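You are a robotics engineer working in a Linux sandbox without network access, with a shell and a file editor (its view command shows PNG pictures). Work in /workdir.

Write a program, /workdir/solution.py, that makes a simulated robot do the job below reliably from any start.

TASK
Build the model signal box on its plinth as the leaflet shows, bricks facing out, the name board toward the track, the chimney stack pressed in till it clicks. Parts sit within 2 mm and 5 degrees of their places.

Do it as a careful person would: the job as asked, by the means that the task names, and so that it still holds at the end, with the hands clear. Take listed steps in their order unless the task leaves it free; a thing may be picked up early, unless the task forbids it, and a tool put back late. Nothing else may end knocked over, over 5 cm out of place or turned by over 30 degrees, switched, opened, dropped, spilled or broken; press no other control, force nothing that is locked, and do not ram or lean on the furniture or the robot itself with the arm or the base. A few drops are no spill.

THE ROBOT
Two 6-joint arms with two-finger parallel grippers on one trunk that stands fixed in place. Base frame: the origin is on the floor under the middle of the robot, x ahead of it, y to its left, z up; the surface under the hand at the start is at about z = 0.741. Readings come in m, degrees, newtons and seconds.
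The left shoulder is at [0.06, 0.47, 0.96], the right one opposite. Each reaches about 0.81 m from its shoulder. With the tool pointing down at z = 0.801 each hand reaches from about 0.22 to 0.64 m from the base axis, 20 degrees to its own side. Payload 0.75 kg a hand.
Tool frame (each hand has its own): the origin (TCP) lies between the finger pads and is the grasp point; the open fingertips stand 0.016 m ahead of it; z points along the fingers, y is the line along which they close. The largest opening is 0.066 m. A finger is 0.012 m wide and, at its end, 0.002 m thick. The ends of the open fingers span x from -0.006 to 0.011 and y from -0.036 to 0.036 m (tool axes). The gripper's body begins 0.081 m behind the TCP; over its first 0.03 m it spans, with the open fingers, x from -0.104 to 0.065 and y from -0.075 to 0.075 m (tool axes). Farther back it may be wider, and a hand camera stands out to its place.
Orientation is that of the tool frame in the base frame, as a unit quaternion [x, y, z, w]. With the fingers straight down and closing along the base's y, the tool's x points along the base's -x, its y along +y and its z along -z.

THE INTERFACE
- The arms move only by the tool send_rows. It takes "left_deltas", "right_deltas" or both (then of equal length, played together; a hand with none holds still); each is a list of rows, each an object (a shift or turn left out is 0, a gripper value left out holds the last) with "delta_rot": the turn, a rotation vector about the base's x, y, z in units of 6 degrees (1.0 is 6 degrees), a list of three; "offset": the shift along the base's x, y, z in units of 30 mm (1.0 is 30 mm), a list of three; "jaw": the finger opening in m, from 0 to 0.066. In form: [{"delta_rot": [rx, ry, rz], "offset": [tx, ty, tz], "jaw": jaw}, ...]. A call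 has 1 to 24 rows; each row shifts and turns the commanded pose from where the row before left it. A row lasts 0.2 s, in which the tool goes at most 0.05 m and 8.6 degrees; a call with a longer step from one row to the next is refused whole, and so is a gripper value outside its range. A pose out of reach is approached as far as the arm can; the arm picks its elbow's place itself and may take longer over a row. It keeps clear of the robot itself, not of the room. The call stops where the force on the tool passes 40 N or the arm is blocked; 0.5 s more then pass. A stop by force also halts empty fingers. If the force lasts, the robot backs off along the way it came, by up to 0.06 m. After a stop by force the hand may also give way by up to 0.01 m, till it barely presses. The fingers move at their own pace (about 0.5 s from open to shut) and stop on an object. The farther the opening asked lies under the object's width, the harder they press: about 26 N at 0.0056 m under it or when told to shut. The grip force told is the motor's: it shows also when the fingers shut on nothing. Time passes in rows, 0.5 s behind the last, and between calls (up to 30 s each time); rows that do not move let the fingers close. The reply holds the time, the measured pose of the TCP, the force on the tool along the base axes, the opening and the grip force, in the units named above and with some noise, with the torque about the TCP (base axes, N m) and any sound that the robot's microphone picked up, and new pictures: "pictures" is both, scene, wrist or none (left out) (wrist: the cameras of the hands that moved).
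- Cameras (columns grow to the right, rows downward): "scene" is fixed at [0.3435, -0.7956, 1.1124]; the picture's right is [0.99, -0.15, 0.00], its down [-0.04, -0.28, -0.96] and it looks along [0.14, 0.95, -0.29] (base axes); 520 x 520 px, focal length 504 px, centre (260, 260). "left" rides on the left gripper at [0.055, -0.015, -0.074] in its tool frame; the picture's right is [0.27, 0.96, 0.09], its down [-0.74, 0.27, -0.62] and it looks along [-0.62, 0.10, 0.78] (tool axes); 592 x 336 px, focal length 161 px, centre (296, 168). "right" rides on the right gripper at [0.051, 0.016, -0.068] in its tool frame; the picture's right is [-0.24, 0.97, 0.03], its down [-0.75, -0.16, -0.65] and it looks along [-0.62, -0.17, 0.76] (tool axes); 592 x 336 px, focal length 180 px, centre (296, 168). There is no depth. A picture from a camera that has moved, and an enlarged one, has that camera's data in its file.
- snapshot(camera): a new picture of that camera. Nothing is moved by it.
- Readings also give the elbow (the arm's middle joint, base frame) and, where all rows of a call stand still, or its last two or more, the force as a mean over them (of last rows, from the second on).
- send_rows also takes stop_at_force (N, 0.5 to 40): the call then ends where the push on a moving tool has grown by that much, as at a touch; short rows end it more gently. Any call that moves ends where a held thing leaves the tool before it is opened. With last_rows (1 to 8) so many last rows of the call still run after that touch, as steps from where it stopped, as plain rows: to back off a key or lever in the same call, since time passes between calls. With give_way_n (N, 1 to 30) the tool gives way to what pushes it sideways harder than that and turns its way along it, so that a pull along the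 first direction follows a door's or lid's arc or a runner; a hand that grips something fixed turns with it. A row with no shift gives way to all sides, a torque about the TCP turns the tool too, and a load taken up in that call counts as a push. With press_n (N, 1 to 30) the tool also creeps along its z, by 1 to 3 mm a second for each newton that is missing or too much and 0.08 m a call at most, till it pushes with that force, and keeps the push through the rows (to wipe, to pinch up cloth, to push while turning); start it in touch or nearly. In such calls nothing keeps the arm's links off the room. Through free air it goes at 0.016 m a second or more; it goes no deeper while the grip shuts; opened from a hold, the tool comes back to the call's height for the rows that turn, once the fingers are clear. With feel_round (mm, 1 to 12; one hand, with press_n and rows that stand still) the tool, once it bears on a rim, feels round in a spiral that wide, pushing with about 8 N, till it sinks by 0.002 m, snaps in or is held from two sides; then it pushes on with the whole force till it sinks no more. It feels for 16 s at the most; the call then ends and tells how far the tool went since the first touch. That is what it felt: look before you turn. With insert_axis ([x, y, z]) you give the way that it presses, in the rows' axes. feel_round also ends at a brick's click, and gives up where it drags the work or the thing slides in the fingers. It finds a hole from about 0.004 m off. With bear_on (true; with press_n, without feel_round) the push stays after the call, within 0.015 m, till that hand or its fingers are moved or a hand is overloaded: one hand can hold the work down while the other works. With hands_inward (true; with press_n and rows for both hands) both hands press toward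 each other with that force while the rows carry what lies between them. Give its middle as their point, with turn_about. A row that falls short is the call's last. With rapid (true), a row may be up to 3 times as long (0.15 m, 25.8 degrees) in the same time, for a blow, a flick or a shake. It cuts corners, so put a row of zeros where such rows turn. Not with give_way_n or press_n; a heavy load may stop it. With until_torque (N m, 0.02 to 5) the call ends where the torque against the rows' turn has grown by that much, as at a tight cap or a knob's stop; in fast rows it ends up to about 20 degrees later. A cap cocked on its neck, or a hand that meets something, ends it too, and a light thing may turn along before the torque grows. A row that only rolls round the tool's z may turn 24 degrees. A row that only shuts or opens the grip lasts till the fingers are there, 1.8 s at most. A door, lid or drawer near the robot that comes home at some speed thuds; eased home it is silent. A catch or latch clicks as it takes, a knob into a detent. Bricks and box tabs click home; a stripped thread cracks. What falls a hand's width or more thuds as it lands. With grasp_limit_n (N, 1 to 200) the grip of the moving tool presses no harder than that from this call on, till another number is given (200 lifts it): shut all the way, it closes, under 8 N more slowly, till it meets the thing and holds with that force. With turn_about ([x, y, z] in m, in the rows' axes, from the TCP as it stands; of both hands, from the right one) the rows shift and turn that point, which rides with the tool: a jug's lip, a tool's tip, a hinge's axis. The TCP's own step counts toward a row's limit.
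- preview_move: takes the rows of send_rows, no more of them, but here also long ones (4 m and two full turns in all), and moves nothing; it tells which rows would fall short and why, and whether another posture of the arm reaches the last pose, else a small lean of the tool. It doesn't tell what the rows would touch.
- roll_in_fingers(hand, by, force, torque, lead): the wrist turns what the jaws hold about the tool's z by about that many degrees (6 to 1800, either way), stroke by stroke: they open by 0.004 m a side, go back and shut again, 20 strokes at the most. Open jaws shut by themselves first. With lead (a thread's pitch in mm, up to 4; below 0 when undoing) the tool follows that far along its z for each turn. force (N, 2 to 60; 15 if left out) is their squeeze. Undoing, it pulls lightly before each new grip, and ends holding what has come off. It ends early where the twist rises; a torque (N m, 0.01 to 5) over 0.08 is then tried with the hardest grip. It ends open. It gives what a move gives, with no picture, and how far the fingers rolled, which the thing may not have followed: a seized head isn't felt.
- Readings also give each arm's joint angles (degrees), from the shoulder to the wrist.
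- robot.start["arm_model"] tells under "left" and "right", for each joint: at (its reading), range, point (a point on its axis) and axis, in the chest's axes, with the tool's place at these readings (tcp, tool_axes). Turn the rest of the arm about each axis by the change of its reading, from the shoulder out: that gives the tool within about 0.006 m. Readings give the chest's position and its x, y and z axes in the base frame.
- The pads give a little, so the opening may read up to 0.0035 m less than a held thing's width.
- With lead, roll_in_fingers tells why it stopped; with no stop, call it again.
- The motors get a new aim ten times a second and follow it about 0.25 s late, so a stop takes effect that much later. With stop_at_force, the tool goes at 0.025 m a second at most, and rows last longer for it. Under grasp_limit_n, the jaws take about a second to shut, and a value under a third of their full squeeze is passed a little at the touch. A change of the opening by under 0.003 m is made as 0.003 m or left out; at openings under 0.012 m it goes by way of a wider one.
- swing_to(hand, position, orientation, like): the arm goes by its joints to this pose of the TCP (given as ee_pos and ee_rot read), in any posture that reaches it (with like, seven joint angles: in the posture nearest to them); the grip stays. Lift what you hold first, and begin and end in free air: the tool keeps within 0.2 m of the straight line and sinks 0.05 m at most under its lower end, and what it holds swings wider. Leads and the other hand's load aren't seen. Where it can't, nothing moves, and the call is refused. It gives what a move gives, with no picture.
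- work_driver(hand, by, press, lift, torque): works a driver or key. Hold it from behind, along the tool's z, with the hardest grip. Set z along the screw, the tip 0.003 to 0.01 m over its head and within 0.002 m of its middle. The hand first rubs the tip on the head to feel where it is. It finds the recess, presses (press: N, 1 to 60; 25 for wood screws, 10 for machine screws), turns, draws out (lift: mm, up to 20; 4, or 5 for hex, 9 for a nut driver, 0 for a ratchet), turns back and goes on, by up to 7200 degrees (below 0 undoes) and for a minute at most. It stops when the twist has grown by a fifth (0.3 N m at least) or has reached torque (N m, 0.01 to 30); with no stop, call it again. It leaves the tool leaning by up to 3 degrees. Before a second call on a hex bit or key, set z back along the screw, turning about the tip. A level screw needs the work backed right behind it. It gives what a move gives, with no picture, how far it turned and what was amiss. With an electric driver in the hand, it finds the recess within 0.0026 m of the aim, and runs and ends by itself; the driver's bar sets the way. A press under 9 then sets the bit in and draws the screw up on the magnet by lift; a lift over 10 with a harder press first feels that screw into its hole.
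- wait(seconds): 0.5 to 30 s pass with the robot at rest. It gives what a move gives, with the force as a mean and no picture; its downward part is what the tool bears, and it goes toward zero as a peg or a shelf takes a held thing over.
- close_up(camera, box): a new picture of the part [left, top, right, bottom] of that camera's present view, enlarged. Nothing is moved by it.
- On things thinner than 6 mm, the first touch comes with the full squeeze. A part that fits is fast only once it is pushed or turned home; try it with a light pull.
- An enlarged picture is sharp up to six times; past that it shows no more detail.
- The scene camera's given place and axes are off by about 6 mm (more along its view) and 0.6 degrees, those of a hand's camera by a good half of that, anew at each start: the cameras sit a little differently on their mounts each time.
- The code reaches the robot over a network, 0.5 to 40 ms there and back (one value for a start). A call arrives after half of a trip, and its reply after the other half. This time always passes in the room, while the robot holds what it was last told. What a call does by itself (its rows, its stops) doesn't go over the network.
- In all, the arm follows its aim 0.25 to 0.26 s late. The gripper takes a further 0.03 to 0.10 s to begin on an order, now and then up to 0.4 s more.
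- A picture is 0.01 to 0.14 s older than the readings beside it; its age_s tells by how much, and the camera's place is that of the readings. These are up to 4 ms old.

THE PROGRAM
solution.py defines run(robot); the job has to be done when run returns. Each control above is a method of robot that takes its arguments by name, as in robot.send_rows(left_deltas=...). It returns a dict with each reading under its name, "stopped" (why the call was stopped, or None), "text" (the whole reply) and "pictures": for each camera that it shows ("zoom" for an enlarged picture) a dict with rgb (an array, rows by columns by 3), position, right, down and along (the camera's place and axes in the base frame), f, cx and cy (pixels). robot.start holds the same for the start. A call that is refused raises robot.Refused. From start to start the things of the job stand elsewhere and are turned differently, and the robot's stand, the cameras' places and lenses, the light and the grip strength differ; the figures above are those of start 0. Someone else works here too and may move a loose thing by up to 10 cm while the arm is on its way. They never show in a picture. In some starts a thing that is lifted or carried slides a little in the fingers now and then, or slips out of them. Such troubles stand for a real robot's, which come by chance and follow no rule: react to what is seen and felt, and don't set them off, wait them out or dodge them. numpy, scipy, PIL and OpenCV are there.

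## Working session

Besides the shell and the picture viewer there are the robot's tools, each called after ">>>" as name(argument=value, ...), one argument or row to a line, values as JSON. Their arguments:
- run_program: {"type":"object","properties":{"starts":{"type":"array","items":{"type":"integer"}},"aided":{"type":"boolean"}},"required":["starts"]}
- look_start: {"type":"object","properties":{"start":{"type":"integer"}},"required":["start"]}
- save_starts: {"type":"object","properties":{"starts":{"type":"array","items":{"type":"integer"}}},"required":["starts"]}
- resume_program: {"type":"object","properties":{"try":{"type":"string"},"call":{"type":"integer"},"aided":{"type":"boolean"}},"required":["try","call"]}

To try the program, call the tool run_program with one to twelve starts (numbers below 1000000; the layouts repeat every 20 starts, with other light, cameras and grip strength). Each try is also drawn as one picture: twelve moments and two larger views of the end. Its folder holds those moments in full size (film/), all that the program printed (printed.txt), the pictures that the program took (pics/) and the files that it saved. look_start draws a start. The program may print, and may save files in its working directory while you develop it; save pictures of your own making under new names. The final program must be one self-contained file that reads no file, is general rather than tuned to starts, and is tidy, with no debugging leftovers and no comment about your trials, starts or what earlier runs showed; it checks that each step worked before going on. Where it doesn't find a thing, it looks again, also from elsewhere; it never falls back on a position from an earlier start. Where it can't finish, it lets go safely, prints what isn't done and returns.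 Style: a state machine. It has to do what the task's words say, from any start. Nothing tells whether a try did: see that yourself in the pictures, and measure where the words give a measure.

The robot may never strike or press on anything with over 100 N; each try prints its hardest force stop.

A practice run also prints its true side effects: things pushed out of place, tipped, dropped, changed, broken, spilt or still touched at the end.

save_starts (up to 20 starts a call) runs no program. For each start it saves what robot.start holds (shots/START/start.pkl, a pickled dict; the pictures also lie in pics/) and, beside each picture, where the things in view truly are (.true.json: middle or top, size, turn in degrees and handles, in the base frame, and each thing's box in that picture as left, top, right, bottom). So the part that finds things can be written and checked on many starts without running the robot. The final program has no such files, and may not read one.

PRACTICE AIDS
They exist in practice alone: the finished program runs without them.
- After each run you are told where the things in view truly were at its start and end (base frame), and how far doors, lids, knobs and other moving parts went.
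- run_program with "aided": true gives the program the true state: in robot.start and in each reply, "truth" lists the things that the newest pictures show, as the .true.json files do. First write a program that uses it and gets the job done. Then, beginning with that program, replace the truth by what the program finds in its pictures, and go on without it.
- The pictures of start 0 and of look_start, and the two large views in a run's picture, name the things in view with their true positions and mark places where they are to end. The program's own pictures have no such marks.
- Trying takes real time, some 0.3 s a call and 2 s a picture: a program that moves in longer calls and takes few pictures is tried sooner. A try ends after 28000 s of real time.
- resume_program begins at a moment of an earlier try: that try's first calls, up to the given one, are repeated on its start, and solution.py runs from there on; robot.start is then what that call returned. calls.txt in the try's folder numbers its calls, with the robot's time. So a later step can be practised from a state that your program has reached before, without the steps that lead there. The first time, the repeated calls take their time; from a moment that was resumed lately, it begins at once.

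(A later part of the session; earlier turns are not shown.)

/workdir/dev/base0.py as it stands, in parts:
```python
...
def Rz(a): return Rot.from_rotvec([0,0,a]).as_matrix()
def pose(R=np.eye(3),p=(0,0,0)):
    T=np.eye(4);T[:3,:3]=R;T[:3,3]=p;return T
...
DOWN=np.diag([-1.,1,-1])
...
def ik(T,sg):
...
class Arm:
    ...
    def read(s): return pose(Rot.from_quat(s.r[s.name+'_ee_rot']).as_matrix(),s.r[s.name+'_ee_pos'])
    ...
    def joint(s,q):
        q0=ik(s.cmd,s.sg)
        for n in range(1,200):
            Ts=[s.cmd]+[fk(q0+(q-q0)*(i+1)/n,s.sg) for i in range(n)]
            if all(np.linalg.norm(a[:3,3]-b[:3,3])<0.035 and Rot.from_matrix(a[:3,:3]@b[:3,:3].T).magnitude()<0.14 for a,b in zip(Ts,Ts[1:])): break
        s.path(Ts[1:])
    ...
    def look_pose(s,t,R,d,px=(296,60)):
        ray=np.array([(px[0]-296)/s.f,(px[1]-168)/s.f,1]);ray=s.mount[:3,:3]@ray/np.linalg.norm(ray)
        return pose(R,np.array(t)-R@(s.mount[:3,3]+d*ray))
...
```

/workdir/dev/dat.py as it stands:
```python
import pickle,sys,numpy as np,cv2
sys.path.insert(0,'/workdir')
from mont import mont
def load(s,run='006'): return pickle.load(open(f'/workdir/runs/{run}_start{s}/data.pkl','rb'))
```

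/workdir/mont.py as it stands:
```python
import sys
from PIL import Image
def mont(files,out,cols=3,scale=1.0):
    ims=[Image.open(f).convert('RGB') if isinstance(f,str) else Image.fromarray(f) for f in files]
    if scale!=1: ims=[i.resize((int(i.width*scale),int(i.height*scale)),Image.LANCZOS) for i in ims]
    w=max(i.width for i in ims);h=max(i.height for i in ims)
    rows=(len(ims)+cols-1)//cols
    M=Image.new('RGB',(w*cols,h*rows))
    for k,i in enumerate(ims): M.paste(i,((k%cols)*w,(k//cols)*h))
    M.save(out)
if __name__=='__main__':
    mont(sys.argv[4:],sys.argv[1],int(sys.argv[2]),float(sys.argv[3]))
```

View /tmp/a.png

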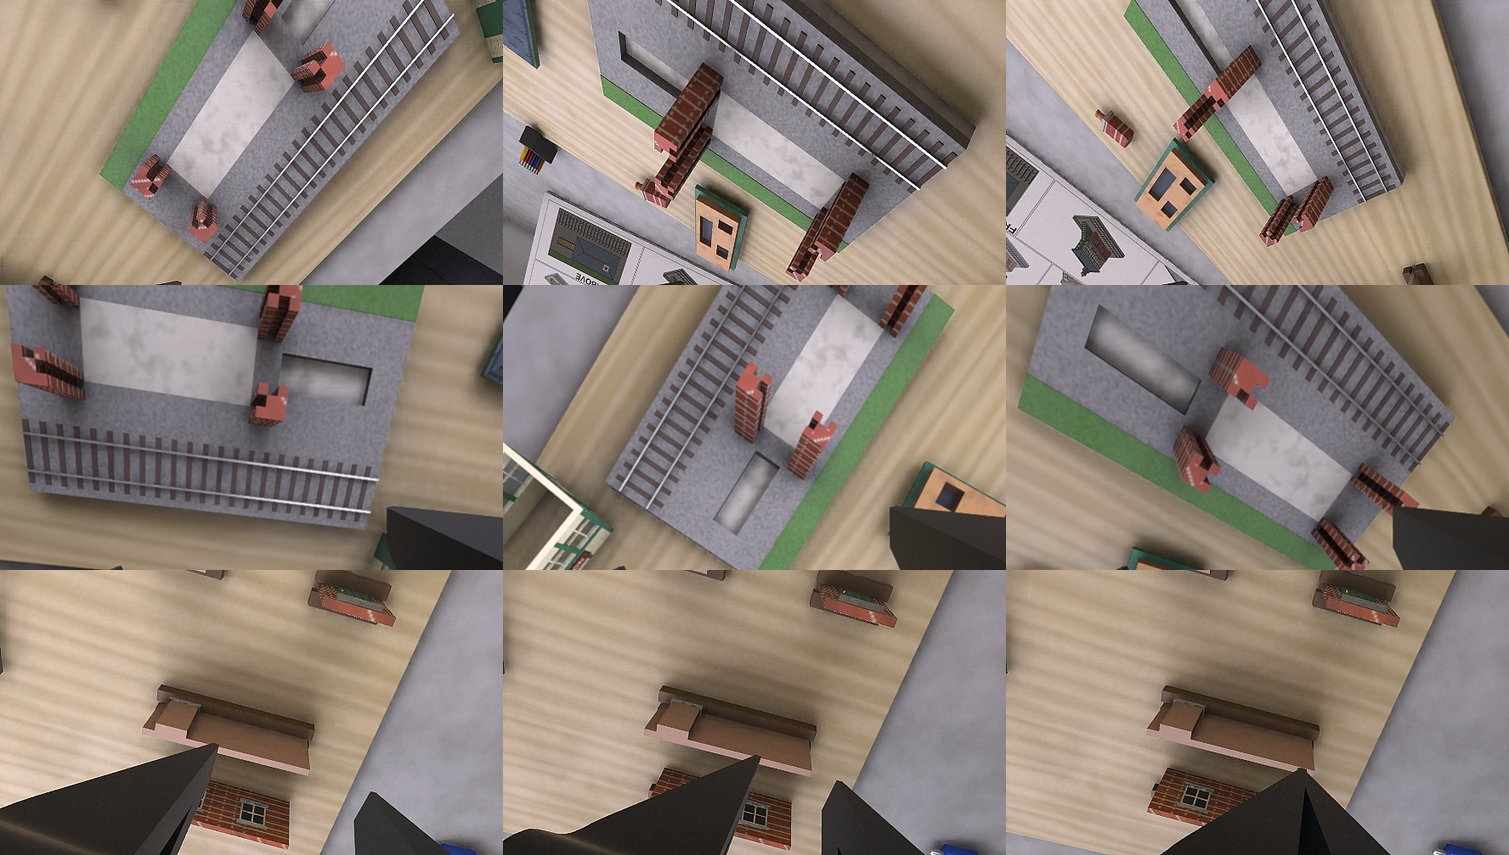

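```bash
cd /workdir; cat > dev/truth.py <<'E'
import json,collections,numpy as np
TRUE=collections.defaultdict(dict)
for s in range(20):
    for c in ['scene','left','right']:
        for t in json.load(open(f'/workdir/shots/{s}/pics/000_{c}.true.json'))['things']:
            TRUE[t['name']][s]=t
if __name__=='__main__':
    sc={s:t['size'][0]/0.615 for s,t in TRUE['signal box kit board'].items()}
    for n,d in TRUE.items():
        if 'size' not in list(d.values())[0]: print(n,[t['centre'] for t in d.values()]);continue
        S=np.array([t['size'] for t in d.values()])*1000;k=np.array([sc[s] for s in d])[:,None]
        print(n,len(d),((S-0.5)/k).max(0).round(2),((S+0.5)/k).min(0).round(2))
    for s,t in TRUE['signal box leaflet'].items(): print(s,t['centre'],t['yaw'],t['size'],t['tilt'],TRUE['signal box plinth'][s]['centre'],TRUE['signal box plinth'][s]['yaw'])
    for s in range(20):
        p=TRUE['signal box plinth'][s];b=TRUE['signal box kit board'][s];a=np.radians(p['yaw'])
        d=(np.array(b['centre'])-p['centre'])/sc[s]*1000
        print((round(d[0]*np.cos(a)+d[1]*np.sin(a),1).item(),round(-d[0]*np.sin(a)+d[1]*np.cos(a),1).item()),end='')
E
python3 dev/truth.py
cat > dev/collect2.py <<'E'
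def run(robot):
    rng=np.random.default_rng(1)
    L,Rr=Arm(robot,'left'),Arm(robot,'right')
    tr={t['name']:t for t in robot.start['truth']}
    out=[]
    def zoom(cam,box,tag,arm=None):
        p=dict(robot.close_up(camera=cam,box=[int(b) for b in box])['pictures']['zoom']);p.update(cam=cam,tag=tag)
        if arm: p.update(read=arm.read(),cmd=arm.cmd,q=arm.r[cam+'_joint angles'],jaw=arm.r[cam+'_grip_width'])
        out.append(p)
    for a in (L,Rr):
        a.park=ik(pose(DOWN,[0.3,-a.sg*0.42,1.08]),a.sg);a.joint(a.park)
    for a in (L,Rr):
      for n,t in tr.items():
        if 'size' not in t or 'plug' in n or 'board' in n or 'leaf' in n: continue
        c=np.array(t['centre'])
        if (c[1]>0)!=(a is L) and 'plinth' not in n: continue
        cand=[];big=max(t['size'])>0.07
        for i in range(3000):
            lean=rng.uniform(0,0.9);d=rng.uniform(0,6.28)
            R=Rot.from_rotvec([lean*np.cos(d),lean*np.sin(d),0]).as_matrix()@Rz(rng.uniform(-3.14,3.14))@DOWN
            T=a.look_pose(c,R,rng.uniform(0.17,0.23));q=ik(T,a.sg)
            if q is None or T[2,3]<0.85 or abs(q[5])>2.9 or not 0.3<q[4]<2.1 or abs(q[3])>1.4: continue
            P=(T@np.array([[-.15,0,-.1,1],[.07,0,-.07,1],[0,.08,-.08,1],[0,-.08,-.08,1],[0,0,-.2,1]]).T).T
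            if P[:,2].min()<0.87 or P[:,0].max()>0.64: continue
            v=(T@a.mount)[:3,3]-c;cand.append((v/np.linalg.norm(v),q))
        ch=[max(cand,key=lambda x:x[0][2])]
        for i in range(5): ch.append(max(cand,key=lambda x:min(np.linalg.norm(x[0]-y[0]) for y in ch)))
        for v,q in sorted(ch,key=lambda x:x[1][5]):
            up=lambda q:q-[0,0.2,0,0,0,0]
            a.joint(up(ik(a.cmd,a.sg)));a.joint(up(q));a.joint(q)
            zoom(a.name,[186,0,406,125] if big else [241,29,351,91],n,a)
      a.joint(ik(a.cmd,a.sg)-[0,0.2,0,0,0,0]);a.joint(a.park)
    pickle.dump((out,tr),open('data.pkl','wb'))
E
cat dev/base0.py dev/collect2.py > solution.py
```

```text
two-window wall 20 [85.13  4.68 45.8 ] [85.12  5.31 45.86]
flue wall 20 [85.13  7.49 45.8 ] [85.12  7.55 45.86]
door wall 20 [29.41  4.68 45.8 ] [29.4   5.31 45.86]
one-window wall 20 [29.41  4.68 45.8 ] [29.4   5.31 45.86]
socketed floor 20 [101.85  46.07  15.33] [101.84  46.25  15.45]
lever frame 20 [44.23 11.48 33.65] [44.22 11.58 33.72]
model stove 20 [12.48 12.48 38.44] [12.58 12.58 38.44]
model desk 20 [19.19 11.48 23.93] [19.25 11.58 24.03]
glazed cabin 20 [99.94 44.23 47.98] [99.93 44.22 48.06]
slate roof 20 [109.54  53.81  31.71] [109.58  53.85  31.74]
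green stair unit 20 [44.23 15.33 55.77] [44.22 15.45 55.86]
brick chimney stack 20 [13.35 13.35 31.71] [13.46 13.46 31.74]
signal box plinth 20 [182.66 109.54  59.57] [182.53 109.58  59.82]
signal box kit board 20 [614.52 278.85  19.19] [615.48 278.59  19.25]
blue plug 14 [12.92 12.92 49.1 ] [13.16 13.16 47.27]
red plug 7 [12.92 12.92 49.1 ] [13.16 13.16 47.27]
green t-shirt [[0.535, -0.652, 0.764], [0.461, -0.414, 0.773]]
signal box leaflet 2 [453.19 207.6  285.65] [435.97 200.7  276.03]
15 [0.682, -0.006, 0.87] -92.0 [0.422, 0.194, 0.267] 0 [0.341, 0.019, 0.775] -91.0
18 [0.701, 0.048, 0.879] -92.0 [0.436, 0.2, 0.275] 0 [0.341, 0.113, 0.781] -97.0
(0.0, 41.5)(0.0, 41.7)(0.1, 41.0)(0.4, 40.9)(-0.2, 41.0)(0.0, 40.9)(0.1, 41.3)(0.3, 41.1)(0.4, 41.3)(0.1, 41.1)(0.3, 41.4)(0.5, 41.3)(0.0, 42.0)(-0.4, 41.5)(0.2, 41.6)(0.3, 41.3)(-0.2, 41.0)(0.0, 41.5)(0.1, 41.9)(-1.0, 41.4)
```

>>> run_program(
  starts=[1,12],
  aided=true,
)

```text
start 1: the program ran to its end; ended at 537 s after 356 calls; force stops 0; side effects: none; picture: runs/007_start1/film.png
truly, at the start (base frame, m): two-window wall middle [0.527, 0.234, 0.774], turned -80.0 degrees; flue wall middle [0.477, 0.25, 0.774], turned -90.0 degrees; door wall middle [0.404, 0.288, 0.774], turned -90.0 degrees; one-window wall middle [0.403, 0.213, 0.774], turned -90.0 degrees; socketed floor middle [0.549, -0.009, 0.759], turned -51.0 degrees; lever frame middle [0.465, -0.238, 0.768], turned 34.0 degrees; model stove middle [0.353, -0.071, 0.77], turned -116.0 degrees; model desk middle [0.356, -0.19, 0.763], turned 71.0 degrees; glazed cabin middle [0.58, -0.151, 0.775], turned -99.0 degrees; slate roof middle [0.463, -0.136, 0.767], turned -102.0 degrees; green stair unit middle [0.552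, -0.234, 0.779], turned -165.0 degrees; brick chimney stack middle [0.316, 0.037, 0.747], turned -12.0 degrees; signal box plinth middle [0.433, 0.028, 0.781], turned -90.0 degrees; signal box kit board middle [0.474, 0.028, 0.75], turned -90.0 degrees; blue plug middle [0.547, 0.444, 0.747], turned 90.0 degrees
truly, at the end (base frame, m): two-window wall middle [0.527, 0.234, 0.774], turned -80.0 degrees; flue wall middle [0.477, 0.25, 0.774], turned -90.0 degrees; door wall middle [0.404, 0.288, 0.774], turned -90.0 degrees; one-window wall middle [0.403, 0.213, 0.774], turned -90.0 degrees; socketed floor middle [0.549, -0.009, 0.759], turned -51.0 degrees; lever frame middle [0.465, -0.238, 0.768], turned 34.0 degrees; model stove middle [0.353, -0.071, 0.77], turned -116.0 degrees; model desk middle [0.356, -0.19, 0.763], turned 71.0 degrees; glazed cabin middle [0.58, -0.151, 0.775], turned -99.0 degrees; slate roof middle [0.463, -0.136, 0.767], turned -102.0 degrees; green stair unit middle [0.552, -0.234, 0.779], turned -165.0 degrees; brick chimney stack middle [0.316, 0.037, 0.747], turned -12.0 degrees; blue plug middle [0.547, 0.444, 0.747], turned 90.0 degrees; yellow plug middle [0.585, 0.488, 0.747], turned 90.0 degrees; green t-shirt middle [0.611, -0.483, 0.773], its own corners (two of the hem, then the upper outer ends) [[0.691, -0.479, 0.742], [0.618, -0.487, 0.742], [0.563, -0.384, 0.742], [0.666, -0.56, 0.742]], the middle of its top edge [0.528, -0.46, 0.746], 20% lying open

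start 12: the program ran to its end; ended at 562 s after 359 calls; force stops 0; side effects: none; picture: runs/007_start12/film.png
truly, at the start (base frame, m): two-window wall middle [0.512, 0.227, 0.775], turned -90.0 degrees; flue wall middle [0.445, 0.227, 0.775], turned -90.0 degrees; door wall middle [0.372, 0.265, 0.775], turned -90.0 degrees; one-window wall middle [0.372, 0.19, 0.775], turned -90.0 degrees; socketed floor middle [0.522, 0.0, 0.76], turned 130.0 degrees; lever frame middle [0.313, -0.086, 0.769], turned 162.0 degrees; model stove middle [0.593, -0.267, 0.761], turned -44.0 degrees; model desk middle [0.274, -0.265, 0.754], turned 116.0 degrees; glazed cabin middle [0.562, -0.135, 0.776], turned -48.0 degrees; slate roof middle [0.408, -0.209, 0.768], turned 149.0 degrees; green stair unit middle [0.522, -0.233, 0.78], turned 21.0 degrees; brick chimney stack middle [0.325, 0.237, 0.759], turned -138.0 degrees; signal box plinth middle [0.402, 0.007, 0.782], turned -90.0 degrees; signal box kit board middle [0.443, 0.007, 0.752], turned -90.0 degrees; blue plug middle [0.513, 0.424, 0.749], turned 90.0 degrees
truly, at the end (base frame, m): two-window wall middle [0.512, 0.227, 0.775], turned -90.0 degrees; flue wall middle [0.445, 0.227, 0.775], turned -90.0 degrees; door wall middle [0.372, 0.265, 0.775], turned -90.0 degrees; one-window wall middle [0.372, 0.19, 0.775], turned -90.0 degrees; socketed floor middle [0.522, 0.0, 0.76], turned 130.0 degrees; lever frame middle [0.313, -0.086, 0.769], turned 162.0 degrees; model desk middle [0.274, -0.265, 0.754], turned 116.0 degrees; glazed cabin middle [0.562, -0.135, 0.776], turned -48.0 degrees; slate roof middle [0.408, -0.209, 0.768], turned 149.0 degrees; green stair unit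 middle [0.522, -0.233, 0.78], turned 21.0 degrees; brick chimney stack middle [0.325, 0.237, 0.759], turned -138.0 degrees; blue plug middle [0.513, 0.424, 0.749], turned 90.0 degrees; yellow plug middle [0.551, 0.468, 0.749], turned 90.0 degrees; green t-shirt middle [0.584, -0.503, 0.774], its own corners (two of the hem, then the upper outer ends) [[0.663, -0.498, 0.744], [0.591, -0.507, 0.744], [0.535, -0.404, 0.744], [0.638, -0.58, 0.744]], the middle of its top edge [0.5, -0.48, 0.748], 20% lying open; red plug middle [0.589, 0.424, 0.749], turned 90.0 degrees
```

```bash
cd /workdir/dev; python3 - <<'E'
from dat import *
o,tr=load(1,'007')
g=lambda n:[p['rgb'] for p in o if n in p['tag']]
mont(g('lever')+g('stove')+g('desk')+g('chimney'),'/tmp/a.png',4,0.66)
mont(g('two-w')+g('flue')+g('door')+g('one-w'),'/tmp/b.png',4,0.66)
mont(g('floor')+g('cabin')+g('roof')+g('stair'),'/tmp/c.png',4,0.66)
E
```

```text
(no output)
```

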